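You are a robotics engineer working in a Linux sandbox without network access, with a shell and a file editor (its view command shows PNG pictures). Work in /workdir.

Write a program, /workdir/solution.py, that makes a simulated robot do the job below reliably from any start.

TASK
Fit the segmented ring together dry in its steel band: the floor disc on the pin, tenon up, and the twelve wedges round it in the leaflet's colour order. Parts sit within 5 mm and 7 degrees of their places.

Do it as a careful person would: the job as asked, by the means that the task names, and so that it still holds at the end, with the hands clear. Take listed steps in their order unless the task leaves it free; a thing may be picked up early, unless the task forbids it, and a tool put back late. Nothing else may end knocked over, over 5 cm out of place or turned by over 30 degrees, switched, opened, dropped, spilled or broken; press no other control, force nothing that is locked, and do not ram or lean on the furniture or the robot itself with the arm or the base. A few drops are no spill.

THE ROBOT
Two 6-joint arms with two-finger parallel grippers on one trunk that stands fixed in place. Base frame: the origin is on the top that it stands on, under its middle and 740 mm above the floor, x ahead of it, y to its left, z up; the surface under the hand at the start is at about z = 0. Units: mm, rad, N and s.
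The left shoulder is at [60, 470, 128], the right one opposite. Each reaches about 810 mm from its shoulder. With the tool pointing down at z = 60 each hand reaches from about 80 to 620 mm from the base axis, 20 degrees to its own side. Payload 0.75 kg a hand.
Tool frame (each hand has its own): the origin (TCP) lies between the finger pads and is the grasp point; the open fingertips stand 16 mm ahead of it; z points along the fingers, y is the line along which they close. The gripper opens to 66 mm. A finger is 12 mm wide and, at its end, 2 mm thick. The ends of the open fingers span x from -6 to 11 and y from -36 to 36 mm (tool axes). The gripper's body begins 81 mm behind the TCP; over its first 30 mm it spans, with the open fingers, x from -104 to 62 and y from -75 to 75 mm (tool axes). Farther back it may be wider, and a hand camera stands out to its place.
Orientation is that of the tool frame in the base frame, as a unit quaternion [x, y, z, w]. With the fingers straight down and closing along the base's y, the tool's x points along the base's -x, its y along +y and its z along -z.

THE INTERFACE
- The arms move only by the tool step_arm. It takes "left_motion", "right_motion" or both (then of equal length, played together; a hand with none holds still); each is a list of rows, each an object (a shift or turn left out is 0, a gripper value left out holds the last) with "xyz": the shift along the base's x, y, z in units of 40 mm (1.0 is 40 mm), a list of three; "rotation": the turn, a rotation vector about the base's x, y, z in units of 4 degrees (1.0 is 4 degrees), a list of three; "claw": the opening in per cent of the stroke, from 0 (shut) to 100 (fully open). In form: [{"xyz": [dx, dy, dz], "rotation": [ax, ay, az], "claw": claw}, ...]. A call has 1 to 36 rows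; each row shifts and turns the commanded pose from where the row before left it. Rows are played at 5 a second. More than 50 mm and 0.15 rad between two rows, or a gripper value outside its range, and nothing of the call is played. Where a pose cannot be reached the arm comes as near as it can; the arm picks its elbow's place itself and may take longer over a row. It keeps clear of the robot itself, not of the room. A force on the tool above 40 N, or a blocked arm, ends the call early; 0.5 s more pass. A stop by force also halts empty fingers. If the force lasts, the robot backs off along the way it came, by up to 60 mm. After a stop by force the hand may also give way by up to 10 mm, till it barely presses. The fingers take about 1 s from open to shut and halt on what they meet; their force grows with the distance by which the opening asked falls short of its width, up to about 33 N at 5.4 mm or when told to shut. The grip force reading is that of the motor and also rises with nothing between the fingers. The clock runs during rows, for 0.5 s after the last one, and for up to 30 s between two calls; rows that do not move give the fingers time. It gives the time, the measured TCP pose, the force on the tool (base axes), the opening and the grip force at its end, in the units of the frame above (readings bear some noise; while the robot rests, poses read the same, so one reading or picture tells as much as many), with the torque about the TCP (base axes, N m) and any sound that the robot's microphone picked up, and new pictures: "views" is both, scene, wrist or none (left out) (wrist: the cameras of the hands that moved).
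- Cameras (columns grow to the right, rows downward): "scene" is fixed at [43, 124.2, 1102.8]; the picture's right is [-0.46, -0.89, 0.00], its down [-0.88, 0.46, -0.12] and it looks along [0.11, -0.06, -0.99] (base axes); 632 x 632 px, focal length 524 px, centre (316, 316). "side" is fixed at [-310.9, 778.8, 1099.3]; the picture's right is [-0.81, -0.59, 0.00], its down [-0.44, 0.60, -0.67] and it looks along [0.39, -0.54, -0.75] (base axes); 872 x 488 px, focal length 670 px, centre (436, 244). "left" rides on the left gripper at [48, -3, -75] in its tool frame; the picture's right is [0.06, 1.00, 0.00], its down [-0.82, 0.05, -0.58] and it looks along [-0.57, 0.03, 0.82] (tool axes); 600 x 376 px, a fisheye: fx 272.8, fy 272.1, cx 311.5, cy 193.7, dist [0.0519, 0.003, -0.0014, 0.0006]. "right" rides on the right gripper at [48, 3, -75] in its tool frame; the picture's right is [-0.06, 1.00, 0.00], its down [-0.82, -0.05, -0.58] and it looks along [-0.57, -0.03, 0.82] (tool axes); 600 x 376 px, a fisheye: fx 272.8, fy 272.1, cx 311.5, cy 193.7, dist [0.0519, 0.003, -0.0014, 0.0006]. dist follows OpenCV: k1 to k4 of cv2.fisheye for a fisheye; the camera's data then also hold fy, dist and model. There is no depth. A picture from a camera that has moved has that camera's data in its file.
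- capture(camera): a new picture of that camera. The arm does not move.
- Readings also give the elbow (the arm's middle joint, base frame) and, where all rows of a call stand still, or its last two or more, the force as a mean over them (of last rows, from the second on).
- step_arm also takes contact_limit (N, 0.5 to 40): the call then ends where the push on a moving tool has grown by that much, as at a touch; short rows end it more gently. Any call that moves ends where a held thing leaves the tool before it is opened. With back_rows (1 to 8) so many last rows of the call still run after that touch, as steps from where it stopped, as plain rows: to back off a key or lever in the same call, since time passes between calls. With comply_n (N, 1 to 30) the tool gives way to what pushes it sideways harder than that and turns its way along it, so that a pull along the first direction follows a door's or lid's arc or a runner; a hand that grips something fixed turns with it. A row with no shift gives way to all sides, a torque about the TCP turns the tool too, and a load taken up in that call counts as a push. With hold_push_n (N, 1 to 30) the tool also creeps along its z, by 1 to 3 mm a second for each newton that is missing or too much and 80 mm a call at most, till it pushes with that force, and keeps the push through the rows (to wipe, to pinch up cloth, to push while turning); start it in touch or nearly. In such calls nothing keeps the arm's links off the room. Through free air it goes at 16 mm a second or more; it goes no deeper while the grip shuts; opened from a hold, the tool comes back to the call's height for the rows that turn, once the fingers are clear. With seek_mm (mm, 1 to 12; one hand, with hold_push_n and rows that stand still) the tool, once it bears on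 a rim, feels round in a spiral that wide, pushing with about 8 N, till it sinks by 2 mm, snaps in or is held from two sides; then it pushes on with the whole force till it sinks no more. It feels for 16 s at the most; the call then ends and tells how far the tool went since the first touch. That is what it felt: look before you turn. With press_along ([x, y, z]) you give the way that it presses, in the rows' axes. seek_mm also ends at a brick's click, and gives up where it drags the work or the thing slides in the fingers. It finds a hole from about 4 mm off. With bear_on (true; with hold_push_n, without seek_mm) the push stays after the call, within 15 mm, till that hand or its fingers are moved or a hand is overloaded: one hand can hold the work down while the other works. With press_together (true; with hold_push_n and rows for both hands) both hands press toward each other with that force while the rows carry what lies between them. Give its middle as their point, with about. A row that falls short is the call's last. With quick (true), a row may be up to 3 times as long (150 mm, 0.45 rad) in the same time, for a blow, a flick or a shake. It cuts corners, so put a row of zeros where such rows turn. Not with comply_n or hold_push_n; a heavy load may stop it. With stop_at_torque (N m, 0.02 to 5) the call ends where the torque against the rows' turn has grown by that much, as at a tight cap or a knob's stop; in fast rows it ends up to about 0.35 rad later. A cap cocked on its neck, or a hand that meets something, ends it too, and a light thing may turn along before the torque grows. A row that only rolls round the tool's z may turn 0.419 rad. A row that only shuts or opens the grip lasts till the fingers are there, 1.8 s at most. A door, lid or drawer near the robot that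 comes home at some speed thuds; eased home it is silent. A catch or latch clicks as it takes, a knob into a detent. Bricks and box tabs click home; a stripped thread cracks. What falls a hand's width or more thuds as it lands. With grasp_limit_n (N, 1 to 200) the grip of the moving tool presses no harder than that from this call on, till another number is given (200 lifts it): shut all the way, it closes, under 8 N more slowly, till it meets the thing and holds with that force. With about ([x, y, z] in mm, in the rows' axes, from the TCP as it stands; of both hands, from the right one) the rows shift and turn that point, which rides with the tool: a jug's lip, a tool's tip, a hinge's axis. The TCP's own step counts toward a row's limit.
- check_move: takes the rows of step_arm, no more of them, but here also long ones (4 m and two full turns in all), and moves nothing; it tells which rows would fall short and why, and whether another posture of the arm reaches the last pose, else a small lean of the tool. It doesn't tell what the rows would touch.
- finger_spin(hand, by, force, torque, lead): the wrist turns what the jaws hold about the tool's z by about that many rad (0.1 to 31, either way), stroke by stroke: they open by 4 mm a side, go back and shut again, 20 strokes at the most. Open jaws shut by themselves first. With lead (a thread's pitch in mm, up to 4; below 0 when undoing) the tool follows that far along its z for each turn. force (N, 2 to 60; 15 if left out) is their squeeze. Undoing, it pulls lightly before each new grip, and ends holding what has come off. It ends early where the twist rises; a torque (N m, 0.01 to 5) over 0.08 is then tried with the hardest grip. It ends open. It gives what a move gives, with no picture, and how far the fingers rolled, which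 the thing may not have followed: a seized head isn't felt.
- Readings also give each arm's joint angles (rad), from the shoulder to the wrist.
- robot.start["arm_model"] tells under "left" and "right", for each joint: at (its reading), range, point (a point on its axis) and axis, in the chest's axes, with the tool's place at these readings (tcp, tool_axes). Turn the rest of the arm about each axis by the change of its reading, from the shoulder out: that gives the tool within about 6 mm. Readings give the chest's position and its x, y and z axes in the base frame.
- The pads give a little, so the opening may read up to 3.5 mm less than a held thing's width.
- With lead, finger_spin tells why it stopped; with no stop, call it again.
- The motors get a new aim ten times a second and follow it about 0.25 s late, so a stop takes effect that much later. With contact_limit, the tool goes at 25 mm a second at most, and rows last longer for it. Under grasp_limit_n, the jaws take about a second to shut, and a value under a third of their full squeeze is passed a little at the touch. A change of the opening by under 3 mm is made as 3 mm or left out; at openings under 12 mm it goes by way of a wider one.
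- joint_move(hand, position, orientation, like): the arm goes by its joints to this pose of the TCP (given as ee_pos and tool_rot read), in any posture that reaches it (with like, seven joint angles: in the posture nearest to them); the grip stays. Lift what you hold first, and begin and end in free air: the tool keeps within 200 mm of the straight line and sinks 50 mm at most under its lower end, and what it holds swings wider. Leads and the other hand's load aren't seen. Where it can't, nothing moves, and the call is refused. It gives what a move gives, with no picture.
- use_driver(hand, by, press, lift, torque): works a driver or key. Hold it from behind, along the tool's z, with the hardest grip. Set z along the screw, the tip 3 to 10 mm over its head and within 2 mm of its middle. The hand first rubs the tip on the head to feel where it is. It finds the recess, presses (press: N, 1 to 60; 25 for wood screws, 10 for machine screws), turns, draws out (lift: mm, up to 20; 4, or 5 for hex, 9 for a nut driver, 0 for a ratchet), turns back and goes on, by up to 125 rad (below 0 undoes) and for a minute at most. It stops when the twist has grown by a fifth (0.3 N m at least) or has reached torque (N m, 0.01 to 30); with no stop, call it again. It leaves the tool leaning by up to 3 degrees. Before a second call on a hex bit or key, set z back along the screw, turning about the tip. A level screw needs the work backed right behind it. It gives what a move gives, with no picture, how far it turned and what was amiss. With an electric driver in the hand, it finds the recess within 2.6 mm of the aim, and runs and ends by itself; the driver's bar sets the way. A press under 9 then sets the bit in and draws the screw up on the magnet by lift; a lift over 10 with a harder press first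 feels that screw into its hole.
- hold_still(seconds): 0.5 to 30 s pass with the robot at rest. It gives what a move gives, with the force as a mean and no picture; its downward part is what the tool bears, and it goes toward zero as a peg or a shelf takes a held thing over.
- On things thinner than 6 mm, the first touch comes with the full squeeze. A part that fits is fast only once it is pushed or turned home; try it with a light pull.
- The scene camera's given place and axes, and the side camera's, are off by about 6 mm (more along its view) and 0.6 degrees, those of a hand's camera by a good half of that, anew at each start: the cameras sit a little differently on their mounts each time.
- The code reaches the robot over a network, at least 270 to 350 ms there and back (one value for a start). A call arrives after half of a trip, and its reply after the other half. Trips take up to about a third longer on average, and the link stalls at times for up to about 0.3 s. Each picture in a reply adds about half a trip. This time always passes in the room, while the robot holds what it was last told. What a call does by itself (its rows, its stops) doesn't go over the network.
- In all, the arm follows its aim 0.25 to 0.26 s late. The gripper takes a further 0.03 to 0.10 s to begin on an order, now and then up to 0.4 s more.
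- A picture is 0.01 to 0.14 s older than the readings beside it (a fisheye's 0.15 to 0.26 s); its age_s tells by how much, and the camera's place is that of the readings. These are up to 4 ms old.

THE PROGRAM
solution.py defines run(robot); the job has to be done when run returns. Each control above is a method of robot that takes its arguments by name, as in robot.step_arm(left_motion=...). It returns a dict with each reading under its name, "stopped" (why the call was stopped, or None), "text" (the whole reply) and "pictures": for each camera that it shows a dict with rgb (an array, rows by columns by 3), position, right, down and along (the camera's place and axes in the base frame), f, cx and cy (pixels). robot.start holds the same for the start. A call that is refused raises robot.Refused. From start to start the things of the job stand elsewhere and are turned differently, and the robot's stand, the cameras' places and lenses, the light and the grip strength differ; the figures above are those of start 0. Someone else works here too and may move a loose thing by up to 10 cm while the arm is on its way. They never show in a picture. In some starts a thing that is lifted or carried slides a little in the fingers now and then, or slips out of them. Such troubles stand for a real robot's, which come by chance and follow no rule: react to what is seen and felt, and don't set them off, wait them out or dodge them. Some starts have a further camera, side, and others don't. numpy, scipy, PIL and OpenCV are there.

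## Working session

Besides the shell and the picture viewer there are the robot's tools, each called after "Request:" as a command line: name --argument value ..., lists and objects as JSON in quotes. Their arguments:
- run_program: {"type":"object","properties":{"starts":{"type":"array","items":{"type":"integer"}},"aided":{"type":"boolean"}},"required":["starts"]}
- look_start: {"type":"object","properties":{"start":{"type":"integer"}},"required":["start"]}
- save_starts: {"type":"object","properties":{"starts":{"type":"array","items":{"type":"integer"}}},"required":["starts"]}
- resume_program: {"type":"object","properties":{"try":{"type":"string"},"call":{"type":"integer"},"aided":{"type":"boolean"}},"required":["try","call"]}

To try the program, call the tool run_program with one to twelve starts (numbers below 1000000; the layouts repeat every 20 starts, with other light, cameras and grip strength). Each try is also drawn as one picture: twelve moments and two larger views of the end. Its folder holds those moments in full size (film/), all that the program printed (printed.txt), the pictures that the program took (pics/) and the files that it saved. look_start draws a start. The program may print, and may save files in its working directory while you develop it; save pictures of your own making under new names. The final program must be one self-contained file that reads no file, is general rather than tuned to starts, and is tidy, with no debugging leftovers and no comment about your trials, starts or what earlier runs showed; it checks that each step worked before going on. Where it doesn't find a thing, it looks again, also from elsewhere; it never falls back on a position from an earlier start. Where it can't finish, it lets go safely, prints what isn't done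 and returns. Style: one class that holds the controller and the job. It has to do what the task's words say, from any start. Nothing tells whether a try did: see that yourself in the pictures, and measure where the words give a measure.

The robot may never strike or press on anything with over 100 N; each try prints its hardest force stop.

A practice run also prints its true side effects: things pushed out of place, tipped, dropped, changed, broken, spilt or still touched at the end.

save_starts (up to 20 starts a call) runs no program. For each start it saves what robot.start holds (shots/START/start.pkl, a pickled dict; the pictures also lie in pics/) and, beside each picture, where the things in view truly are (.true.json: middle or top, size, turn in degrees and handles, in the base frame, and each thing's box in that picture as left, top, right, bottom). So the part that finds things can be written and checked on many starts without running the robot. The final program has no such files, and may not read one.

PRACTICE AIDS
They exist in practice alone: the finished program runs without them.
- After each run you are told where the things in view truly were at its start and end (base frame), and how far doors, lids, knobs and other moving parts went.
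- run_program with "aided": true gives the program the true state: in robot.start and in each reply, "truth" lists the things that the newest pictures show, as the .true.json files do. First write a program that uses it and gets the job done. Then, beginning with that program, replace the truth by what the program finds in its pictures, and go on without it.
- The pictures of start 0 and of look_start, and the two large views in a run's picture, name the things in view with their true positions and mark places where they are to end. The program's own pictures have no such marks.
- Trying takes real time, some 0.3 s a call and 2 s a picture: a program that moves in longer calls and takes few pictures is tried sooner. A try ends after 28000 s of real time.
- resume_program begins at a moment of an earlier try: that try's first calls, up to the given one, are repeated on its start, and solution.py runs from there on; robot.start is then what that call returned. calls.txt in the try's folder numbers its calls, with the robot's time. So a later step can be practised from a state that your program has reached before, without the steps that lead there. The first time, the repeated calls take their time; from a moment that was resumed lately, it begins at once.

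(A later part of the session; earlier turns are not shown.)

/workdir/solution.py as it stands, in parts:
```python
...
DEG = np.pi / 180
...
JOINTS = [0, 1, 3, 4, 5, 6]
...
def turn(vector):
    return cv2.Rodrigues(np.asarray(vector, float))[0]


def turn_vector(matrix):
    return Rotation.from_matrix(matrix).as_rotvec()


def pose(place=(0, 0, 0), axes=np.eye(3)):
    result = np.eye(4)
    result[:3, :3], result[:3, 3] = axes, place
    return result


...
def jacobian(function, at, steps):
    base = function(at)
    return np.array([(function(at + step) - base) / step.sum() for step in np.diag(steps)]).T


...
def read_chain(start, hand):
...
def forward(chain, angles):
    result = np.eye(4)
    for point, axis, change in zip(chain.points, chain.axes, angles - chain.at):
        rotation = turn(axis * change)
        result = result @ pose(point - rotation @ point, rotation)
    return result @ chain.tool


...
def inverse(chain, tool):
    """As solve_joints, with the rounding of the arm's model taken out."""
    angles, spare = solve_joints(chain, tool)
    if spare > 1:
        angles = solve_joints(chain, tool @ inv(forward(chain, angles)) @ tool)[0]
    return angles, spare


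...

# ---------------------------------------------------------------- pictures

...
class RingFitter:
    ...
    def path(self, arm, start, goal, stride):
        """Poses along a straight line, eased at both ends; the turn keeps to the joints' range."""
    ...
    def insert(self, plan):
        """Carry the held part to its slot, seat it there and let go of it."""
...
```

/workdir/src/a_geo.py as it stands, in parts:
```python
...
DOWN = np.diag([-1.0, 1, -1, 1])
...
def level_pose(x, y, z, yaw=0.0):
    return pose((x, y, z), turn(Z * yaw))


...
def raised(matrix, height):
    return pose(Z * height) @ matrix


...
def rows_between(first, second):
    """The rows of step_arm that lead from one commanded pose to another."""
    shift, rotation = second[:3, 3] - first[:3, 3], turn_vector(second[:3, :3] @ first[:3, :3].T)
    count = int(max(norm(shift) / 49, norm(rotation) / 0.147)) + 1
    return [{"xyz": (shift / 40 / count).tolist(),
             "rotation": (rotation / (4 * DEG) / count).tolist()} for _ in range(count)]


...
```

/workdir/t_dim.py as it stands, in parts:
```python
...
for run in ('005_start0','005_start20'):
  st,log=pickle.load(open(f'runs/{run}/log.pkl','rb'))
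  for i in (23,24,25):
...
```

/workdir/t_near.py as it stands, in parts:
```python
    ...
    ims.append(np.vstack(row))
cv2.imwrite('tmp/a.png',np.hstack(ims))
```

```bash
cd /workdir && cut -c1-330 runs/008_start10/debug.txt | head -130; ls runs/008_start10/pics | tail -5
```

```text
6 fingers 71 0.99 [-0.2  5.   4.8]
7 fingers 70 0.97 [-0.2  5.   4.8]
9  jig 247 0.93 [-2.1 -5.1  0.1  0.5 -0.3 -0.2]
11  jig 238 1.0 [-0.4 -0.3 -0.1  0.2 -0.1  0. ]
12  jig 244 0.98 [-0.1  0.9  0.5  0.6 -0.1  0.1]
14  jig 237 0.91 [ 0.2 -0.5  0.1 -0.1 -0.1 -0.1]
15  jig 227 0.94 [-0.2  0.1  0.2  0.   0.  -0. ]
16  jig 223 0.91 [-0.4 -0.3  0.   0.   0.1  0.1]
17  jig 226 0.91 [ 0.1 -0.1 -0.  -0.1  0.1 -0. ]
17 errors [15.6 24.1 -0.3] [ 0.   0.   0.2  0.5  0.2 -0.3 -0.2  1.1  0.6] [-0.4  4.7  4.7]
20 fingers 67 0.93 [-1.8  0.4 -4.7]
21 fingers 58 0.81 [-1.6  0.3 -4.8]
23  jig 308 0.92 [ 2.   1.9 -0.3 -0.4  3.3 -1.5]
25  jig 238 0.92 [ 0.1  0.3  1.2 -0.1  0.2  0.1]
27  jig 251 0.93 [-0.9  0.4 -0.1  0.1  0.2  0. ]
29  jig 247 0.9 [ 0.1  0.   0.6 -0.1 -0.   0.2]
31  jig 284 0.93 [ 0.3 -0.2 -0.2 -0.1 -0.3 -0.1]
32  jig 255 0.97 [-0.7 -0.   0.  -0.   0.1  0. ]
33  jig 250 0.9 [ 0.5 -0.1  0.3  0.  -0.1  0.1]
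33 errors [ 3.3 20.5 -1.3] [-0.1  0.   0.1  0.7 -0.  -0.5 -3.3 -0.4  1.6] [-1.4  0.2 -4.8]
36 survey [('d', 501.0, 287.0, 0.91), ('p', 431.0, 140.0, 0.8), ('p', 155.0, 44.0, 0.79), ('w', 417.0, -189.0, 0.79), ('w', 121.0, 225.0, 0.78), ('w', 226.0, -207.0, 0.78), ('m', 444.0, -391.0, 0.72), ('m', 262.0, 405.0, 0.72), ('m', 289.0, 268.0, 0.72), ('m', 286.0, -405.0, 0.72), ('m', 320.0, -220.0, 0.71), ('m', 171.0, 128.0,
36 PLAN disc disc left 1 0 [501.3 289.7  29. ] [317.7  -1.   46.6]
38  locate disc 0 0.0 0.72 114 0.86 [549.9 333.5  11.6]
38 seen disc [549.9 333.5  11.6] 67.2 0 60.0 0.09940293718122248
38 PLAN disc disc left 1 0 [548.6 335.7  28.5] [317.7  -1.   46.6]
40  locate disc 0 0.0 0.79 100 0.98 [550.1 332.7  12.5]
40 seen disc [550.1 332.7  12.5] 1.3 0 60.0 0.09878874630566331
41  near 24 93 0.96 3.4 0.3 [ 1.6 -1.5 -2.6]
42  near 24 92 0.97 1.3 0.3 [ 0.7 -0.4  1. ]
43  near 0 84 0.98 2.0 0.1 [-1.3  1.2  0.9]
46 gripped 42.6
46  held 76 0.94 [-0.  -0.3  1.  -0.  -0.  -0. ]
48  held 80 0.99 [-0. -0. -0.  0. -0. -0.]
48  jig 139 0.88 [-0.2  0.7  0.1  0.1  0.1 -0. ]
49  held 78 0.97 [ 0.  -0.   0.1  0.   0.1 -0. ]
49  jig 221 0.93 [-0.   0.3  0.2 -0.   0.  -0. ]
49 steer 56.0 [ 1.9 -0.7  2.1 -0.1 -0.1  0.1]
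50  held 79 0.98 [ 0. -0. -0.  0.  0. -0.]
50  jig 220 0.92 [-0.   0.3  0.3 -0.   0.  -0. ]
50 steer 56.0 [ 1.1 -1.   1.8 -0.2  0.2  0.1]
51  held 80 0.99 [-0.  -0.  -0.  -0.1 -0.  -0. ]
51  jig 205 0.9 [ 0.2  0.2  0.3  0.   0.  -0. ]
51 steer 42.0 [ 0.2  0.4 -2.2 -0.   0.1  0.1]
52  held 80 0.99 [-0. -0.  0.  0. -0. -0.]
52  jig 204 0.89 [ 0.   0.4  0.3 -0.1  0.  -0.1]
52 steer 42.0 [-0.5  1.5 -2.9  0.4  0.2  0. ]
53  held 80 0.99 [-0.  0. -0. -0.  0. -0.]
53  jig 217 0.93 [ 0.2 -0.3  0.6 -0.1  0.  -0. ]
53 steer 42.0 [-0.4 -3.   4.8 -0.2 -0.4  0.1]
54  held 80 0.99 [ 0.  -0.   0.   0.1  0.1 -0. ]
54  jig 199 0.88 [ 0.2  0.3  0.3 -0.   0.   0. ]
54 steer 42.0 [-0.4  2.5 -5.9  0.3  0.3 -0. ]
55  held 81 0.99 [-0.  0. -0. -0. -0. -0.]
55  jig 204 0.89 [ 0.3 -0.1  0.5 -0.1 -0.  -0. ]
55 steer 42.0 [-0.4  2.1 -2.1  0.4  0.1 -0. ]
56  held 81 1.0 [-0.   0.   0.   0.  -0.1 -0. ]
56 lower [ 0.7 -0.4  4.4 -0.2 -0.2  0. ] [-2.1, 6.7, 7.8]
57  held 79 0.99 [ 0.  -0.  -0.   0.1  0.  -0. ]
57  jig 206 0.9 [ 0.2 -0.2  0.5 -0.1  0.   0. ]
57 steer 42.0 [ 0.4  0.1 -3.5  0.   0.   0.1]
58  held 80 0.99 [-0.  0. -0. -0. -0. -0.]
58  jig 211 0.91 [-0.1  0.3  0.4 -0.   0.  -0.1]
58 steer 42.0 [ 0.1 -0.8  2.9 -0.   0.1 -0.1]
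59  held 80 0.99 [ 0. -0.  0.  0.  0. -0.]
59  jig 209 0.91 [ 0.   0.1  0.3 -0.1  0.1 -0. ]
59 steer 42.0 [-0.4  0.3 -0.9  0.1  0.2 -0.1]
60  held 80 0.99 [-0.  0. -0. -0. -0. -0.]
60  jig 212 0.92 [ 0.1  0.3  0.5 -0.   0.  -0. ]
60 steer 42.0 [ 1.  -1.2  2.4 -0.3 -0.3 -0.2]
61  held 80 1.0 [-0. -0.  0.  0. -0. -0.]
61  jig 201 0.89 [ 0.   0.2  0.  -0.   0.1 -0. ]
61 steer 42.0 [-1.3  1.6 -3.9  0.4  0.2  0.3]
62  held 80 0.99 [-0.  -0.   0.   0.2 -0.  -0. ]
62 lower [ 0.9 -0.3  0.4  0.2  0.1 -0.2] [1.4, -3.7, 9.7]
66  jig 234 0.9 [-0.1  0.   0.3 -0.1 -0.  -0. ]
66 SEAT disc 92 1.0 [-0.1 -0.2  0.   0.1  0.  -0. ]
66 PLAN 0 0 right -1 0 [ 284.5 -402.6   29. ] [399.8  -5.3  46.6]
70  locate maple 0 0.0 0.86 46 1.0 [ 284.2 -405.8   11.9]
70 seen maple [ 284.2 -405.8   11.9] 1.8 4 45.8 0.1402164779300797
71  near 24 46 1.0 2.6 0.3 [-1.3  1.9 -1.2]
72  near 24 86 0.98 2.3 0.2 [-1.1  1.4  1.4]
73  near 24 88 1.0 0.2 0.3 [0.1 0.1 0.1]
74  near 0 88 1.0 5.8 0.6 [ 1.3 -3.4 -4.6]
75  near 0 88 1.0 4.2 0.5 [ 1.4 -2.5 -3. ]
76  near 0 88 1.0 2.3 0.4 [ 0.5 -1.7 -1.4]
79 gripped 28.8
79  held 73 0.83 [-0.   0.4  0.3 -0.  -0.1 -0.4]
81  held 74 0.84 [-0.1  0.1 -2.7  0.6  0.3  0.1]
81  jig 228 0.86 [ 0.1  0.  -0.3 -0.1 -0.  -0.1]
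82  held 73 0.84 [-0.  -0.  -0.   0.   0.2 -0.1]
82  jig 197 0.78 [-0.1  0.2 -0.  -0.   0.1 -0.1]
82 steer 59.0 [ 1.  -0.3  1.2 -0.  -0.1 -0.1]
83  held 69 0.83 [-0.  -0.   0.  -0.1  0.1  0.1]
83  jig 205 0.82 [-0.2  0.  -0.  -0.   0.1 -0. ]
83 steer 45.0 [1.7 1.5 1.5 0.3 0.1 0.2]
84  held 74 0.84 [-0.   0.   0.  -0.   0.1 -0. ]
84  jig 202 0.79 [-0.2 -0.1 -0.  -0.1  0.  -0.1]
84 steer 45.0 [ 0.7 -0.8  2.   0.2 -0.1 -0.3]
85  held 69 0.78 [-0.  -0.  -0.1  0.  -0.   0.1]
85  jig 209 0.82 [ 0.1 -0.   0.1 -0.1  0.  -0. ]
85 steer 42.0 [-1.3  1.1  1.3  0.2 -0.1  0.1]
86  held 67 0.79 [ 0.   0.   0.   0.   0.1 -0.1]
86  jig 196 0.81 [-0.2  0.2  0.2 -0.1  0.1 -0.1]
86 steer 42.0 [-0.5 -0.8 -0.1 -0.3  0.2  0.1]
87  held 69 0.81 [ 0.   0.   0.  -0.1  0.  -0. ]
87  jig 204 0.8 [-0.2  0.2 -0.4 -0.   0.  -0.1]
87 steer 42.0 [ 1.9  2.1  2.8  0.4 -0.3 -0.4]
88  held 70 0.81 [ 0.   0.   0.1  0.1 -0.1 -0. ]
88  jig 190 0.77 [-0.2  0.2 -0.1 -0.1  0.1 -0.1]
88 steer 42.0 [ 0.3 -0.2  1.6  0.3 -0.3  0.1]
89  held 69 0.82 [-0.  -0.  -0.1 -0.   0.1  0. ]
89  jig 195 0.81 [-0.3  0.   0.1 -0.1  0.1 -0.1]
89 steer 42.0 [-0.3 -0.2 -0.  -0.2  0.3  0.3]
90  held 62 0.77 [ 0.  -0.  -0.  -0.2 -0.1 -0. ]
90 lower [ 0.6  0.6  0.1  0.2 -0.3 -0.1] [0.2, 0.7, 4.5]
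94  jig 291 0.89 [-0.1 -0.2  0.2 -0.2  0.  -0.1]
94 SEAT 0 84 0.95 [-0.2  2.6  0.  -0.   0.   1.4]
94 PLAN 1 1 right -1 8 [ 415.8 -184.9   28.5] [390.4  34.7  46.1]
96  locate walnut 0 0.0 0.88 58 1.0 [ 416.1 -189.1   12.8]
96 seen walnut [ 416.1 -189.1   12.8] 1.3 0 45.8 0.1205112688257869
97  near 24 46 1.0 2.6 0.5 [ 0.4  0.7 -2.4]
98  near 24 46 1.0 0.4 0.4 [-0.3 -0.2  0.3]
99  near 0 42 0.91 1.9 0.3 [-0.6  0.2 -1.8]
102 gripped 28.8
102  held 28 0.97 [ 0.  -1.   0.4 -0.3 -0.   0. ]
104  held 26 0.87 [ 0.   0.   0.1 -0.2 -0.1 -0. ]
104  jig 269 0.95 [ 0.  -0.  -0.1 -0.1 -0.  -0.1]
105  held 23 0.88 [ 0.   0.   0.1 -0.2 -0.  -0. ]
105  jig 271 0.94 [-0.  -0.1 -0.  -0.1  0.  -0. ]
105 steer 59.0 [-0.4 -0.   2.3  0.1 -0.4 -0.1]
132_right.png
133_right.json
133_right.png
134_right.json
134_right.png
```

```bash
cd /workdir && cat > ins.py <<'EOF'
import pickle,glob,os,sys,cv2,numpy as np
def load(run):
    run=glob.glob(f'runs/{run}*')[0] if not os.path.isdir(run) else run
    st,log=pickle.load(open(f'{run}/log.pkl','rb'))[:2]
    files={}
    for f in sorted(glob.glob(f'{run}/pics/*.png'),key=lambda f:int(os.path.basename(f).split('_')[0])):
        n,c=os.path.basename(f)[:-4].split('_')
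        if int(n): files.setdefault(c,[]).append(f)
    for name,kw,r in log:
        for c,p in r.get('pictures',{}).items(): p['file']=files[c].pop(0)
    return st,log
def pic(log,n):
    while not log[n-1][2].get('pictures'): n-=1
    p=dict(list(log[n-1][2]['pictures'].values())[0]); p['rgb']=cv2.imread(p['file'])[:,:,::-1]; return p
def sheet(ims,cols=3,name='tmp/a.png'):
    h=max(i.shape[0] for i in ims); w=max(i.shape[1] for i in ims)
    ims=[cv2.copyMakeBorder(i,0,h-i.shape[0],0,w-i.shape[1],cv2.BORDER_CONSTANT) for i in ims]
    while len(ims)%cols: ims.append(ims[0]*0)
    cv2.imwrite(name,np.vstack([np.hstack(ims[i:i+cols]) for i in range(0,len(ims),cols)]))
if __name__=='__main__':
    st,log=load(sys.argv[1]); ims=[]
    for n in sys.argv[2:]:
        im=pic(log,int(n))['rgb'][:,:,::-1].copy(); cv2.putText(im,n,(5,20),0,.6,(0,255,255),2); ims.append(im)
    sheet(ims,min(3,len(ims)))
EOF
python3 ins.py 008 51 76 79 90 102 106
cat > t_lag.py <<'EOF'
import sys
from ins import *
from solution import *
np.set_printoptions(precision=1,suppress=True,linewidth=220,legacy='1.25')
st,log=load(sys.argv[1]); a,b=int(sys.argv[2]),int(sys.argv[3])
rp=lambda r,h:pose(r[h+'_ee_pos'],Rotation.from_quat(r[h+'_tool_rot']).as_matrix())
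aim={h:rp(st,h) for h in ('left','right')}; ch={h:read_chain(st,h) for h in aim}; last={}
for n,(name,kw,r) in enumerate(log,1):
    if name!='step_arm': continue
    h='left' if 'left_motion' in kw else 'right'
    for row in kw[h+'_motion']:
        aim[h]=pose(aim[h][:3,3]+40*np.array(row.get('xyz',[0,0,0])),turn(4*DEG*np.array(row.get('rotation',[0,0,0])))@aim[h][:3,:3])
    qa=inverse(ch[h],aim[h])[0]; q=inverse(ch[h],rp(r,h))[0]
    if h in last and a<=n<=b: print(n,h[0],len(kw[h+'_motion']),'daim',np.round((qa-last[h][0])*1e3).astype(int),'dq',np.round((q-last[h][1])*1e3).astype(int),'lag',np.round((qa-q)*1e3).astype(int))
    last[h]=qa,q
EOF
python3 t_lag.py 008 48 90
```

```text
48 l 14 daim [ 791  225 -367  -15  162  271] dq [ 793  190 -357  -12  165  266] lag [ -8   0 -11  17 -16  -9]
49 l 5 daim [-10  13  51   7 -61   4] dq [ -8  14  32   2 -53   3] lag [ -9  -1   8  22 -25  -8]
50 l 4 daim [  6 -35  16   0  -9   1] dq [ 0  1  0  4  1 -1] lag [ -3 -36  24  18 -34  -6]
51 l 5 daim [  3  35  48  -9 -49   1] dq [  1   6  50  -3 -53   1] lag [ -2  -7  22  13 -31  -6]
52 l 4 daim [  1   0 -16  -1  13   0] dq [ 0  0  3  0  4 -1] lag [ -1  -6   3  12 -21  -5]
53 l 4 daim [  1 -32  -6   0   1   1] dq [  5   4 -34  -4  16   9] lag [ -6 -42  31  15 -36 -13]
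54 l 4 daim [ -9  -2  31   9 -18 -12] dq [ -7  -5  46   4 -27  -9] lag [ -8 -39  17  20 -27 -16]
55 l 4 daim [  6   1 -28  -6  18   7] dq [  2  -1 -11  -3  11   1] lag [ -3 -37  -1  16 -20 -10]
56 l 7 daim [  1  44  29   6 -45   1] dq [  0   6   7   1 -24   0] lag [ -3   1  21  21 -41  -9]
57 l 4 daim [  1 -43 -36   1  44   0] dq [ 1 -3 -8  1 15  3] lag [ -3 -39  -6  21 -12 -12]
58 l 4 daim [ 1 -2 -5  0  8 -6] dq [  0  -2 -18   2  21  -4] lag [ -2 -39   7  19 -24 -13]
59 l 4 daim [  0  -1  23  -6 -18   7] dq [  0  -1  14   1 -12   0] lag [ -2 -40  16  12 -30  -6]
60 l 4 daim [ 0  0 -9 -2 -1  3] dq [ 1 -3 -7 -5  0  0] lag [ -2 -37  14  15 -32  -4]
61 l 4 daim [ 0 33 15  7  0  2] dq [ 1  2 19  2 -8  8] lag [ -3  -6  10  19 -25  -9]
62 l 6 daim [ -5  11  17   0 -34 -11] dq [ -3  12   4   2 -22 -11] lag [ -5  -7  23  18 -36  -9]
63 l 5 daim [0 0 0 0 0 0] dq [  1  -2  10  -2 -10   0] lag [ -6  -6  13  20 -26  -9]
65 l 3 daim [ -2 -42 -65   2  73  -5] dq [ -1 -14 -49   2  66  -6] lag [ -7 -34  -2  19 -19  -9]
66 l 4 daim [  0  -5 -32   0  38   0] dq [  0  -7 -25   0  32  -1] lag [ -7 -32  -9  19 -13  -8]
68 l 14 daim [ -996 -1182  1165    -8    54  -996] dq [ -998 -1206  1149    -3    57  -994] lag [ -6  -8   7  14 -16 -10]
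70 r 15 daim [  337   121   417   -12  -551 -1090] dq [  334   120   394   -22  -526 -1092] lag [ 12  -4  34 -10 -55  12]
71 r 6 daim [  -8   49   77   14 -146  -65] dq [   2   36   85    8 -143  -56] lag [  2   8  26  -3 -57   3]
72 r 5 daim [ -6  13 -17   3  -3 -11] dq [ -4  15   0   5  -7 -10] lag [  1   7   9  -6 -53   2]
73 r 5 daim [-2  0 -7 -6  9 -2] dq [ 0  0 -7 -5  5 -4] lag [ -2   7   9  -6 -49   3]
74 r 5 daim [  -3   69   48    9 -115   -1] dq [ -5  63  28   5 -98  -5] lag [  0  14  30  -1 -65   7]
75 r 5 daim [-3  1  1  3 -1  2] dq [-7  2  4  8 -6 -5] lag [  4  13  26  -6 -61  15]
76 r 5 daim [ 5 -1  0 -5  0  4] dq [ 5  3  4 -2 -6  6] lag [  5   9  21 -10 -55  13]
77 r 5 daim [0 0 0 0 0 0] dq [ 3  1  0 -2  0  9] lag [  2   7  22  -7 -55   4]
79 r 8 daim [   0 -172 -134    0  282    6] dq [   4 -150 -122   -1  269    7] lag [ -2 -15  10  -5 -42   3]
81 r 32 daim [  732  1126 -1560     8   435  4340] dq [  737  1110 -1544   -18   404  4351] lag [ -6   1  -6  21 -11  -8]
82 r 5 daim [  0  48 -26  10  24 -56] dq [  0  49 -31   7  27 -52] lag [ -6  -1  -2  24 -14 -13]
83 r 5 daim [  2 -37  65   2 -58  18] dq [  0   0  46   5 -51   8] lag [ -4 -38  17  20 -22  -3]
84 r 4 daim [ 2 -8 15 -9 -6  6] dq [  1 -12  21  -6  -8  10] lag [ -2 -33  11  17 -20  -7]
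85 r 4 daim [  4  -2  15  -1 -13   5] dq [  6  -2  15   0 -13   6] lag [ -5 -33  11  16 -20  -8]
86 r 4 daim [ -7  35 -13   0   8  -6] dq [-2  5 -4 -1  7 -2] lag [ -9  -3   1  17 -19 -12]
87 r 4 daim [  0 -35  10   0 -12   6] dq [ 0  0 -7  0 -9  8] lag [ -9 -37  18  18 -22 -14]
88 r 4 daim [  0  -5  14   5  -3 -12] dq [ 0 -9 20 -1 -7 -8] lag [-10 -33  12  24 -19 -19]
89 r 4 daim [  0  40 -21   2  15   6] dq [ -1  14 -21   4  20  -6] lag [ -9  -7  11  22 -24  -8]
90 r 7 daim [  5   4  48  -7 -58   6] dq [  0  -1  42  -2 -55   8] lag [ -5  -2  17  17 -27  -9]
```

View /workdir/tmp/a.png

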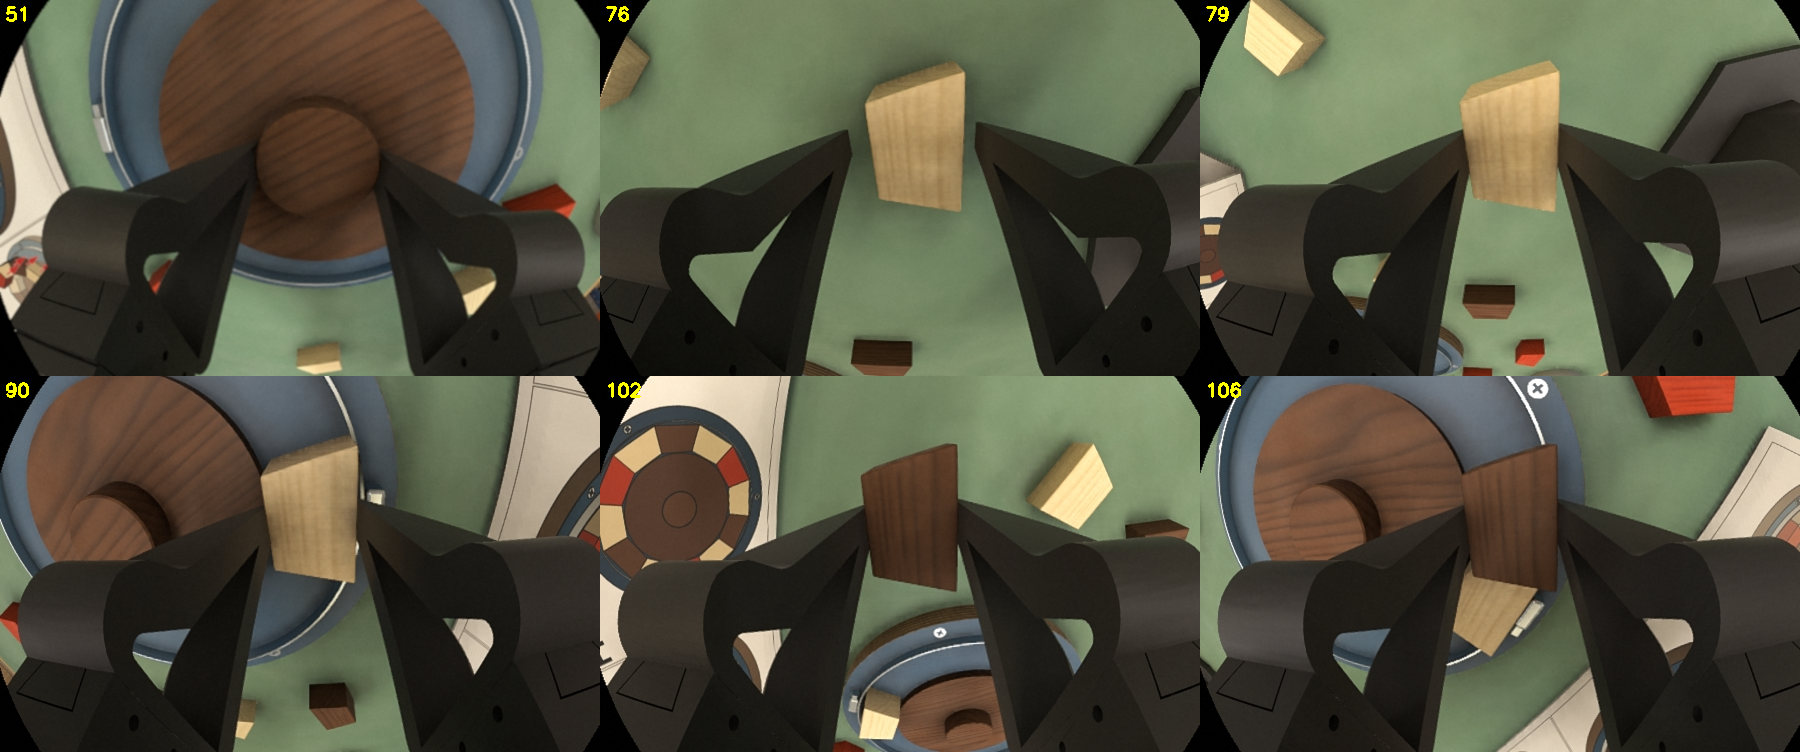

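```bash
cd /workdir && cat > t_lag.py <<'EOF'
import sys
from ins import *
from solution import *
np.set_printoptions(precision=1,suppress=True,linewidth=220,legacy='1.25')
st,log=load(sys.argv[1]); a,b=int(sys.argv[2]),int(sys.argv[3])
rp=lambda r,h:pose(r[h+'_ee_pos'],Rotation.from_quat(r[h+'_tool_rot']).as_matrix())
aim={h:rp(st,h) for h in ('left','right')}; ch={h:read_chain(st,h) for h in aim}; last={}
I=lambda x:np.round(x*1e3).astype(int)
for n,(name,kw,r) in enumerate(log,1):
    if name!='step_arm': continue
    h='left' if 'left_motion' in kw else 'right'
    for row in kw[h+'_motion']:
        aim[h]=pose(aim[h][:3,3]+40*np.array(row.get('xyz',[0,0,0])),turn(4*DEG*np.array(row.get('rotation',[0,0,0])))@aim[h][:3,:3])
    qa=inverse(ch[h],aim[h])[0]; q,sp=inverse(ch[h],rp(r,h)); qr=np.array(r[h+'_joint angles'])[JOINTS]
    T=forward(ch[h],q)
    Jm=jacobian(lambda x:np.r_[forward(ch[h],x)[:3,3]/1000,turn_vector(forward(ch[h],x)[:3,:3]@T[:3,:3].T)],q,np.full(6,1e-5))
    tau=-Jm.T@np.r_[r[h+'_contact_force'],r[h+'_ft_torque']]
    if h in last and a<=n<=b: print(n,h[0],round(sp),'daim',I(qa-last[h][0]),'dq',I(qr-last[h][1]),'lag',I(qa-qr),'q-qr',I(q-qr),'tau',tau)
    last[h]=qa,qr
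EOF
python3 t_lag.py 008 48 62; python3 t_lag.py 008 71 76; python3 - <<'EOF'
import sys; sys.path.insert(0,'/workdir')
import os; os.chdir('/workdir')
from ins import *
st,log=load('008')
for n in (52,53): print([{k:np.round(np.array(v)*(40 if k=='xyz' else 70),1).tolist() for k,v in r.items()} for r in log[n-1][1]['left_motion']], log[n-1][2]['left_tool_rot'], log[n-1][2]['left_ee_pos'])
EOF
```

```text
48 l 32 daim [ 791  225 -367  -15  162  271] dq [ 792  190 -360  -10  167  267] lag [ -7  -1  -9  16 -18  -8] q-qr [ 0  0  2 -2 -2  1] tau [ 0.2 -1.6 -2.7  0.1 -1.9 -0. ]
49 l 35 daim [-10  13  51   7 -61   4] dq [ -8  14  33   0 -54   4] lag [ -9  -1   9  23 -25  -8] q-qr [ 0  0  1  1 -1  0] tau [ 0.   0.4  0.3  0.1 -0.1  0. ]
50 l 35 daim [  6 -35  16   0  -9   1] dq [0 0 0 5 0 0] lag [ -3 -36  24  18 -34  -7] q-qr [ 0  0  1  0  0 -1] tau [ 0.6 -0.2  1.2  0.2  1.3 -0. ]
51 l 40 daim [  3  35  48  -9 -49   1] dq [  1   6  53  -3 -54   0] lag [ -2  -7  20  13 -29  -6] q-qr [ 0  0 -2  0  2  1] tau [ 0.   0.5  0.4 -0.1  0.1  0. ]
52 l 40 daim [  1   0 -16  -1  13   0] dq [ 0  1 -4  0  9  0] lag [ -1  -8   8  11 -25  -5] q-qr [ 0 -1  5  0 -4 -1] tau [ 0.  -1.5 -2.9  0.  -2.  -0. ]
53 l 37 daim [  1 -32  -6   0   1   1] dq [  6   0 -26  -4  10   7] lag [ -6 -40  28  15 -34 -12] q-qr [ 0  2 -3  0  3  1] tau [0.2 0.2 1.9 0.  1.8 0. ]
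54 l 42 daim [ -9  -2  31   9 -18 -12] dq [ -7  -1  40   4 -23  -9] lag [ -8 -40  19  20 -29 -15] q-qr [ 0 -1  3  0 -2  1] tau [-0.7  0.1  2.8 -0.2  2.6  0. ]
55 l 40 daim [  6   1 -28  -6  18   7] dq [  1  -2 -10   0  11   2] lag [ -3 -38   1  14 -22  -9] q-qr [ 1 -1  2 -3 -2  0] tau [ 0.2 -2.1 -0.6  0.   0.6 -0. ]
56 l 41 daim [  1  44  29   6 -45   1] dq [  0   5   8  -2 -26   0] lag [ -2   1  22  22 -41  -9] q-qr [0 1 1 1 0 0] tau [ 0.6  3.5  0.3  0.2 -1.7  0. ]
57 l 40 daim [  1 -43 -36   1  44   0] dq [ 0 -2 -8  2 17  0] lag [ -1 -40  -5  21 -13  -8] q-qr [ 1  0  0  0 -2  3] tau [ 0.3 -2.  -0.5  0.3  0.7  0.1]
58 l 38 daim [ 1 -2 -5  0  8 -6] dq [  2  -1 -18   1  19  -2] lag [ -3 -41   8  20 -24 -12] q-qr [ 0 -1  1  1  0  1] tau [ 0.4 -1.8 -0.5  0.3  0.6 -0. ]
59 l 40 daim [  0  -1  23  -6 -18   7] dq [  0  -2  16   0 -12   0] lag [ -2 -40  15  14 -30  -5] q-qr [ 0  0 -1  2  1  1] tau [ 0.4 -0.   2.6  0.1  2.5 -0. ]
60 l 39 daim [ 0  0 -9 -2 -1  3] dq [ 0 -2 -9 -3  2  0] lag [ -2 -38  15  15 -33  -2] q-qr [ 0 -1  1  0 -1  1] tau [-0.2 -1.9 -1.2 -0.  -0.1  0. ]
61 l 41 daim [ 0 33 15  7  0  2] dq [ 0  0 21  2 -9  9] lag [ -2  -5   9  19 -24  -9] q-qr [ 1  2 -1  0  1  0] tau [0.6 0.9 0.9 0.1 0.3 0. ]
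62 l 42 daim [ -5  11  17   0 -34 -11] dq [ -2  12   5   1 -24 -12] lag [ -5  -6  21  19 -34  -8] q-qr [ 0  1 -2  1  3  1] tau [-0.3  5.4  3.6 -0.2  0.5  0. ]
71 r 364 daim [  -8   49   77   14 -146  -65] dq [   0   36   86    9 -143  -59] lag [  4   8  25  -5 -58   4] q-qr [ 2  0 -1 -2 -1  1] tau [-0.1  0.5  0.7  0.  -0.1  0. ]
72 r 364 daim [ -6  13 -17   3  -3 -11] dq [-1 14 -2  3 -7 -7] lag [  0   7  10  -5 -54   0] q-qr [-1  0  1  0 -1 -2] tau [-0.1 -0.3 -1.2 -0.  -0.7  0. ]
73 r 363 daim [-2  0 -7 -6  9 -2] dq [ 0  0 -5 -5  3 -6] lag [ -3   7   8  -6 -48   4] q-qr [-1  0 -1  0  1  0] tau [ 0.  -0.6 -1.5 -0.1 -0.5 -0.1]
74 r 370 daim [  -3   69   48    9 -115   -1] dq [ -6  63  26   3 -97  -1] lag [  0  13  30   0 -66   3] q-qr [ 0  0  1  2 -1 -4] tau [-0.2  0.5  0.5 -0.  -0.1  0. ]
75 r 372 daim [-3  1  1  3 -1  2] dq [-6  2  5  9 -6 -9] lag [  3  12  26  -6 -61  15] q-qr [-1 -1  0  1  0  0] tau [-0.1  0.6  0.9  0.   0.   0. ]
76 r 373 daim [ 5 -1  0 -5  0  4] dq [ 3  3  5 -2 -5  7] lag [  5   8  21  -9 -56  11] q-qr [ 0 -1 -1  1 -1 -1] tau [ 0.   0.6  1.1 -0.1  0.2 -0. ]
[{'xyz': [0.3, -1.0, 3.4], 'rotation': [-1.7, -1.5, -1.1]}, {'xyz': [-0.1, -0.2, 1.1], 'rotation': [0.3, -0.5, -0.7]}, {}, {}] [-0.705, 0.708, 0.019, -0.024] [308.0, -18.2, 53.2]
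[{'xyz': [1.1, -2.3, 18.0], 'rotation': [-29.4, -15.9, -0.1]}, {'xyz': [0.2, -0.7, 1.5], 'rotation': [-3.1, -1.8, -0.1]}, {}, {}] [-0.706, 0.708, 0.012, -0.024] [308.2, -23.2, 61.1]
```

```bash
cd /workdir && python3 - <<'EOF'
import pickle,numpy as np
from solution import *
np.set_printoptions(precision=1,suppress=True,linewidth=220,legacy='1.25')
st,log=pickle.load(open('runs/007_start4/log.pkl','rb')); I=lambda x:np.round(x*1e3).astype(int)
last=None
for k,(tag,qc,n,still,r) in enumerate(log[:64]):
    qr=np.array(r['left_joint angles'])[JOINTS]
    if last is not None and (k<7 or 14<k<32 or k>52): print(k,tag,n,still,'daim',I(qc-last[0]),'dq',I(qr-last[1]),'lag',I(qc-qr))
    last=qc,qr
EOF
```

```text
1 sq 1 0 daim [15 33 33 21 21 21] dq [18 27 30  8  6 23] lag [-4 10 -5 17  8 -4]
2 rest 1 0 daim [0 0 0 0 0 0] dq [0 0 1 0 0 0] lag [-4 10 -6 17  8 -4]
3 sq 2 0 daim [-30 -66 -66 -42 -42 -42] dq [-30 -30 -64 -33 -26 -35] lag [ -4 -26  -8   8  -8 -11]
4 rest 1 0 daim [0 0 0 0 0 0] dq [ 0  0 -2  0  0  0] lag [ -4 -26  -6   8  -8 -11]
5 sq 2 0 daim [30 66 66 42 42 42] dq [28 31 65 35 27 33] lag [-2  9 -5 15  7 -2]
6 rest 1 0 daim [0 0 0 0 0 0] dq [0 0 1 0 0 0] lag [-2  9 -6 15  7 -2]
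15 ramp 1 0 daim [2 3 3 2 2 2] dq [ 0 -2  0  2  4  0] lag [ -2  -5 -10  12   7  -7]
16 ramp 1 0 daim [1 3 3 2 2 2] dq [1 0 5 2 0 1] lag [ -1  -2 -11  12   9  -6]
17 ramp 1 0 daim [2 3 3 2 2 2] dq [ 0  0  2  3 10  0] lag [  0   1 -10  11   1  -4]
18 ramp 1 0 daim [1 3 3 2 2 2] dq [ 4  0  2  0 -1  0] lag [-2  5 -9 13  4 -1]
19 ramp 1 0 daim [1 3 3 2 2 2] dq [0 0 0 2 1 9] lag [-1  8 -5 13  6 -8]
20 ramp 1 0 daim [2 3 3 2 2 2] dq [5 2 5 0 0 4] lag [ -4   9  -7  15   8 -10]
21 ramp 1 0 daim [1 3 3 2 2 2] dq [0 5 2 5 4 0] lag [-3  8 -6 12  6 -8]
22 ramp 1 0 daim [2 3 3 2 2 2] dq [0 0 5 2 0 0] lag [-1 11 -8 13  8 -6]
23 ramp 1 0 daim [1 3 3 2 2 2] dq [0 7 2 5 7 0] lag [ 0  7 -6 10  3 -4]
24 ramp 1 0 daim [2 3 3 2 2 2] dq [4 2 1 0 1 1] lag [-2  8 -4 12  4 -3]
25 ramp 1 0 daim [1 3 3 2 2 2] dq [1 2 4 0 0 4] lag [-2 10 -5 14  6 -5]
26 ramp 1 0 daim [2 3 3 2 2 2] dq [0 5 3 5 4 0] lag [ 0  8 -4 11  4 -3]
27 ramp 1 0 daim [1 3 3 2 2 2] dq [2 2 4 0 0 2] lag [-1  9 -5 13  6 -3]
28 ramp 1 0 daim [2 3 3 2 2 2] dq [0 2 3 5 3 5] lag [ 1 11 -5 10  5 -5]
29 ramp 1 0 daim [1 3 3 2 2 2] dq [4 3 7 0 0 5] lag [-2 11 -8 12  8 -8]
30 ramp 1 0 daim [2 3 3 2 2 2] dq [1 4 0 0 0 2] lag [-1 10 -5 14 10 -8]
31 ramp 1 0 daim [1 3 3 2 2 2] dq [0 3 6 4 6 0] lag [ 0 11 -8 12  6 -6]
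53 rnd 1 2 daim [-13 -40   5  21  19  -2] dq [-12 -14   0  17   9   0] lag [ -3 -18 -11   9   8  -7]
54 rnd 1 2 daim [-14  27 -11 -30   1  -3] dq [-12   0  -2 -27   2   0] lag [ -5   9 -20   6   7 -10]
55 rnd 1 2 daim [ 17 -18  25  19  -5  -4] dq [14  0 11 10  0 -7] lag [-2 -9 -6 15  1 -7]
56 rnd 1 2 daim [-13  37 -10  12 -13   2] dq [ -9  19   0  11 -12   2] lag [ -7   9 -16  16   0  -7]
57 rnd 1 2 daim [  1 -49  11   3  29 -14] dq [  0 -23   0   6  24 -13] lag [ -5 -17  -5  13   5  -8]
58 rnd 1 2 daim [  2  -5 -14  -6  -2  -8] dq [ 0 -7  0  0 -2 -5] lag [ -3 -15 -19   7   5 -11]
59 rnd 1 2 daim [ -2  42  11  10 -29   8] dq [  0  16   0   2 -28   4] lag [-5 11 -8 15  4 -7]
60 rnd 1 2 daim [ 20 -14 -14 -39  22  18] dq [ 17   0  -7 -33  19  22] lag [ -1  -3 -16   9   7 -10]
61 rnd 1 2 daim [ -2  31   5   9   4 -30] dq [  2  21   0   7  13 -33] lag [ -5   6 -11  11  -2  -7]
62 big 20 2 daim [  33  341 -649   11  260   55] dq [  26  340 -637   14  249   44] lag [  2   8 -23   8  10   4]
63 sq 1 0 daim [15 33 33 21 21 21] dq [18 35 14 16 23 24] lag [-1  6 -4 13  8  1]
```

```bash
cd /workdir && cat src/a_geo.py > solution.py && cat >> solution.py <<'EOF'
import pickle
def run(robot):
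    st=robot.start; h='left'; ch=read_chain(st,h); log=[]
    rp=lambda r:pose(r[h+'_ee_pos'],Rotation.from_quat(r[h+'_tool_rot']).as_matrix())
    robot.step_arm(right_motion=[{'xyz':[0,-0.8,0]}]*10)
    aim=rp(st); qc=inverse(ch,aim)[0]
    def goq(q,tag,n=1,still=2,**kw):
        nonlocal aim,qc
        rows=[]
        for i in range(n):
            T=forward(ch,qc+(q-qc)*(i+1)/n); rows+=rows_between(aim,T); aim=T
        r=robot.step_arm(left_motion=rows+[{}]*still,**kw); qc=q.copy(); log.append((tag,q.copy(),r))
    G=level_pose(308,-20,90,-1.57)@DOWN
    q0=inverse(ch,G)[0]; q1=inverse(ch,raised(G,-10))[0]+np.array([6,20,10,6,-6,6])*1e-3
    goq(q0,'go',28)
    for tag,n,still,kw in (('A',1,2,{}),('B',2,2,{}),('F',10,2,{}),('L',2,6,{})):
        for i in range(5): goq(q1,tag+'d',n,still,**kw); goq(q0,tag+'u',n,still,**kw)
    goq(q1,'x',3)
    for i in range(8): goq(qc+1e-5,'C')
    for i in range(3): goq(qc,'D')
    for i in range(5): goq(q1-np.array([0,.028,0,0,0,0]),'E1'); goq(q1,'E2')
    for i in range(10): goq(qc+np.array([1,1,2,1,-1,1])*1e-3,'R',1)
    for i in range(10): goq(qc+np.array([1,1,2,1,-1,1])*1e-3,'S',4)
    pickle.dump((st,log),open('log.pkl','wb'))
EOF
cat > t_exp.py <<'EOF'
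import pickle,sys,glob
exec(open('src/a_geo.py').read())
np.set_printoptions(precision=1,suppress=True,linewidth=220,legacy='1.25')
st,log=pickle.load(open(glob.glob(f'runs/{sys.argv[1]}*')[0]+'/log.pkl','rb')); ch=read_chain(st,'left')
tags=list(dict.fromkeys(l[0] for l in log))
for t in tags:
    L=np.array([(q-np.array(r['left_joint angles'])[JOINTS])*1e3 for tag,q,r in log if tag==t]); P=np.array([np.array(r['left_ee_pos'])-forward(ch,q)[:3,3] for tag,q,r in log if tag==t])
    print(t,'lag',L.mean(0).round(),'sd',L.std(0),'pos sd',P.std(0),'j1',L[:,0].round().astype(int),'j3',L[:,2].round().astype(int))
EOF
```

```text
(no output)
```

Request:
run_program --starts '[10]'

```text
start 10: the program ran to its end; ended at 170 s after 84 calls; force stops 0; side effects: none; picture: runs/009_start10/film.png
truly, at the start (base frame, mm): walnut floor disc middle [493.0, 258.0, 12.0], turned 63.0 degrees; maple wedge middle [162.0, 104.0, 12.0], turned 113.0 degrees; padauk wedge middle [144.0, 19.0, 12.0], turned -157.0 degrees; walnut wedge middle [405.0, -216.0, 12.0], turned 107.0 degrees; maple wedge middle [308.0, -246.0, 12.0], turned -112.0 degrees; padauk wedge middle [116.0, -125.0, 12.0], turned 100.0 degrees; walnut wedge middle [213.0, -233.0, 12.0], turned -157.0 degrees; maple wedge middle [429.0, -419.0, 12.0], turned 158.0 degrees; maple wedge middle [270.0, -432.0, 12.0], turned 117.0 degrees; walnut wedge middle [114.0, 201.0, 12.0], turned 108.0 degrees; maple wedge middle [281.0, 242.0, 12.0], turned -152.0 degrees; maple wedge middle [257.0, 378.0, 12.0], turned 126.0 degrees; padauk wedge middle [421.0, 112.0, 12.0], turned 43.0 degrees; leaflet middle [584.0, -69.0, 133.0], turned -89.0 degrees; small plywood quarter middle [346.0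, 500.0, 6.0], turned -90.0 degrees; small plywood quarter middle [451.0, 490.0, 6.0], turned -90.0 degrees
truly, at the end (base frame, mm): walnut floor disc middle [493.0, 258.0, 12.0], turned 63.0 degrees; maple wedge middle [162.0, 104.0, 12.0], turned 113.0 degrees; padauk wedge middle [144.0, 19.0, 12.0], turned -157.0 degrees; walnut wedge middle [405.0, -216.0, 12.0], turned 107.0 degrees; maple wedge middle [308.0, -246.0, 12.0], turned -112.0 degrees; padauk wedge middle [116.0, -125.0, 12.0], turned 100.0 degrees; walnut wedge middle [213.0, -233.0, 12.0], turned -157.0 degrees; maple wedge middle [429.0, -419.0, 12.0], turned 158.0 degrees; maple wedge middle [270.0, -432.0, 12.0], turned 117.0 degrees; walnut wedge middle [114.0, 201.0, 12.0], turned 108.0 degrees; maple wedge middle [281.0, 242.0, 12.0], turned -152.0 degrees; maple wedge middle [257.0, 378.0, 12.0], turned 126.0 degrees; padauk wedge middle [421.0, 112.0, 12.0], turned 43.0 degrees; leaflet middle [584.0, -69.0, 133.0], turned -89.0 degrees; t-nut board middle [288.0, -765.0, 9.0], turned -90.0 degrees
```

```bash
cd /workdir && python3 t_exp.py 009
```

```text
go lag [ 12.  -7.  14. -16. -24.   7.] sd [0. 0. 0. 0. 0. 0.] pos sd [0. 0. 0.] j1 [12] j3 [14]
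Ad lag [ 11.   2.   0. -15.  -8.   9.] sd [2.6 0.  7.9 1.8 6.4 1.5] pos sd [1.  1.  2.3] j1 [15  9 13 11  8] j3 [  9 -10  -2  -7   9]
Au lag [  6. -21.  -0. -18. -11.   4.] sd [2.3 0.  5.  1.2 4.  1.6] pos sd [0.9 1.  1.7] j1 [9 7 7 7 2] j3 [-7 -4  3  7  0]
Bd lag [  8.  -2.  -3. -15.  -6.   7.] sd [ 0.5  1.1 10.   0.   5.1  0.5] pos sd [0.8 1.4 2.4] j1 [8 9 9 9 8] j3 [ 11  -7   2  -5 -19]
Bu lag [  5. -25. -12. -21.  -6.   1.] sd [1.6 1.1 5.2 0.  5.1 1.4] pos sd [0.6 0.4 1.9] j1 [7 7 5 7 3] j3 [-21 -11  -7  -7 -14]
Fd lag [  8.   1.  -7. -14.  -3.   6.] sd [0.4 1.  7.  1.5 5.9 1.1] pos sd [0.3 0.5 2. ] j1 [9 9 9 8 9] j3 [-10  -9   5  -5 -16]
Fu lag [  4. -21.  -4. -17. -10.   1.] sd [1.5 0.  5.1 1.1 2.8 1.2] pos sd [0.4 0.5 1.3] j1 [3 3 7 5 5] j3 [  2 -11  -9  -2   0]
Ld lag [  7.  -0.  -6. -14.  -5.   7.] sd [1.9 1.5 6.  2.  4.8 2.1] pos sd [1.1 1.2 1.3] j1 [8 4 9 9 9] j3 [ -2   2  -7  -7 -16]
Lu lag [  5. -24.  -0. -19. -12.   3.] sd [0.8 1.5 7.  2.6 4.4 1.8] pos sd [0.5 0.6 2.2] j1 [7 5 5 5 5] j3 [  9 -11   0  -4   5]
x lag [  9.   2. -10. -13.   1.   9.] sd [0. 0. 0. 0. 0. 0.] pos sd [0. 0. 0.] j1 [9] j3 [-10]
C lag [  9.   2. -10. -15.   1.   9.] sd [0.  0.8 0.  0.  0.4 0. ] pos sd [0.1 0.1 0.2] j1 [9 9 9 9 9 9 9 9] j3 [-10 -10 -10 -10 -10 -10 -10 -10]
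D lag [  9.   0. -10. -15.  -0.   9.] sd [0. 0. 0. 0. 0. 0.] pos sd [0. 0. 0.] j1 [9 9 9] j3 [-10 -10 -10]
E1 lag [  9. -26.  -2. -17. -10.   7.] sd [0.  0.8 4.8 1.1 5.2 0. ] pos sd [0.2 0.6 1.6] j1 [9 9 9 9 9] j3 [-7 -3  7 -3 -5]
E2 lag [  9.   3.  -7. -17.  -6.   7.] sd [0.  0.8 3.1 0.  2.4 0. ] pos sd [0.2 0.4 1.1] j1 [9 9 9 9 9] j3 [-10  -5  -7  -2 -10]
R lag [  8.   4. -10. -14.  -4.   7.] sd [0.8 1.5 4.1 1.7 5.2 1. ] pos sd [0.7 0.3 0.8] j1 [ 9  8  9  8  9 10  9  9  8  7] j3 [-14 -12 -15 -16  -6  -2  -9 -12 -10  -8]
S lag [  7.   4. -10. -12.  -3.  10.] sd [0.6 1.2 3.3 1.1 4.8 2.2] pos sd [0.5 0.5 0.5] j1 [8 7 8 8 7 8 7 8 9 8] j3 [-11 -12 -17  -7  -6 -10 -13 -11  -7  -7]
```

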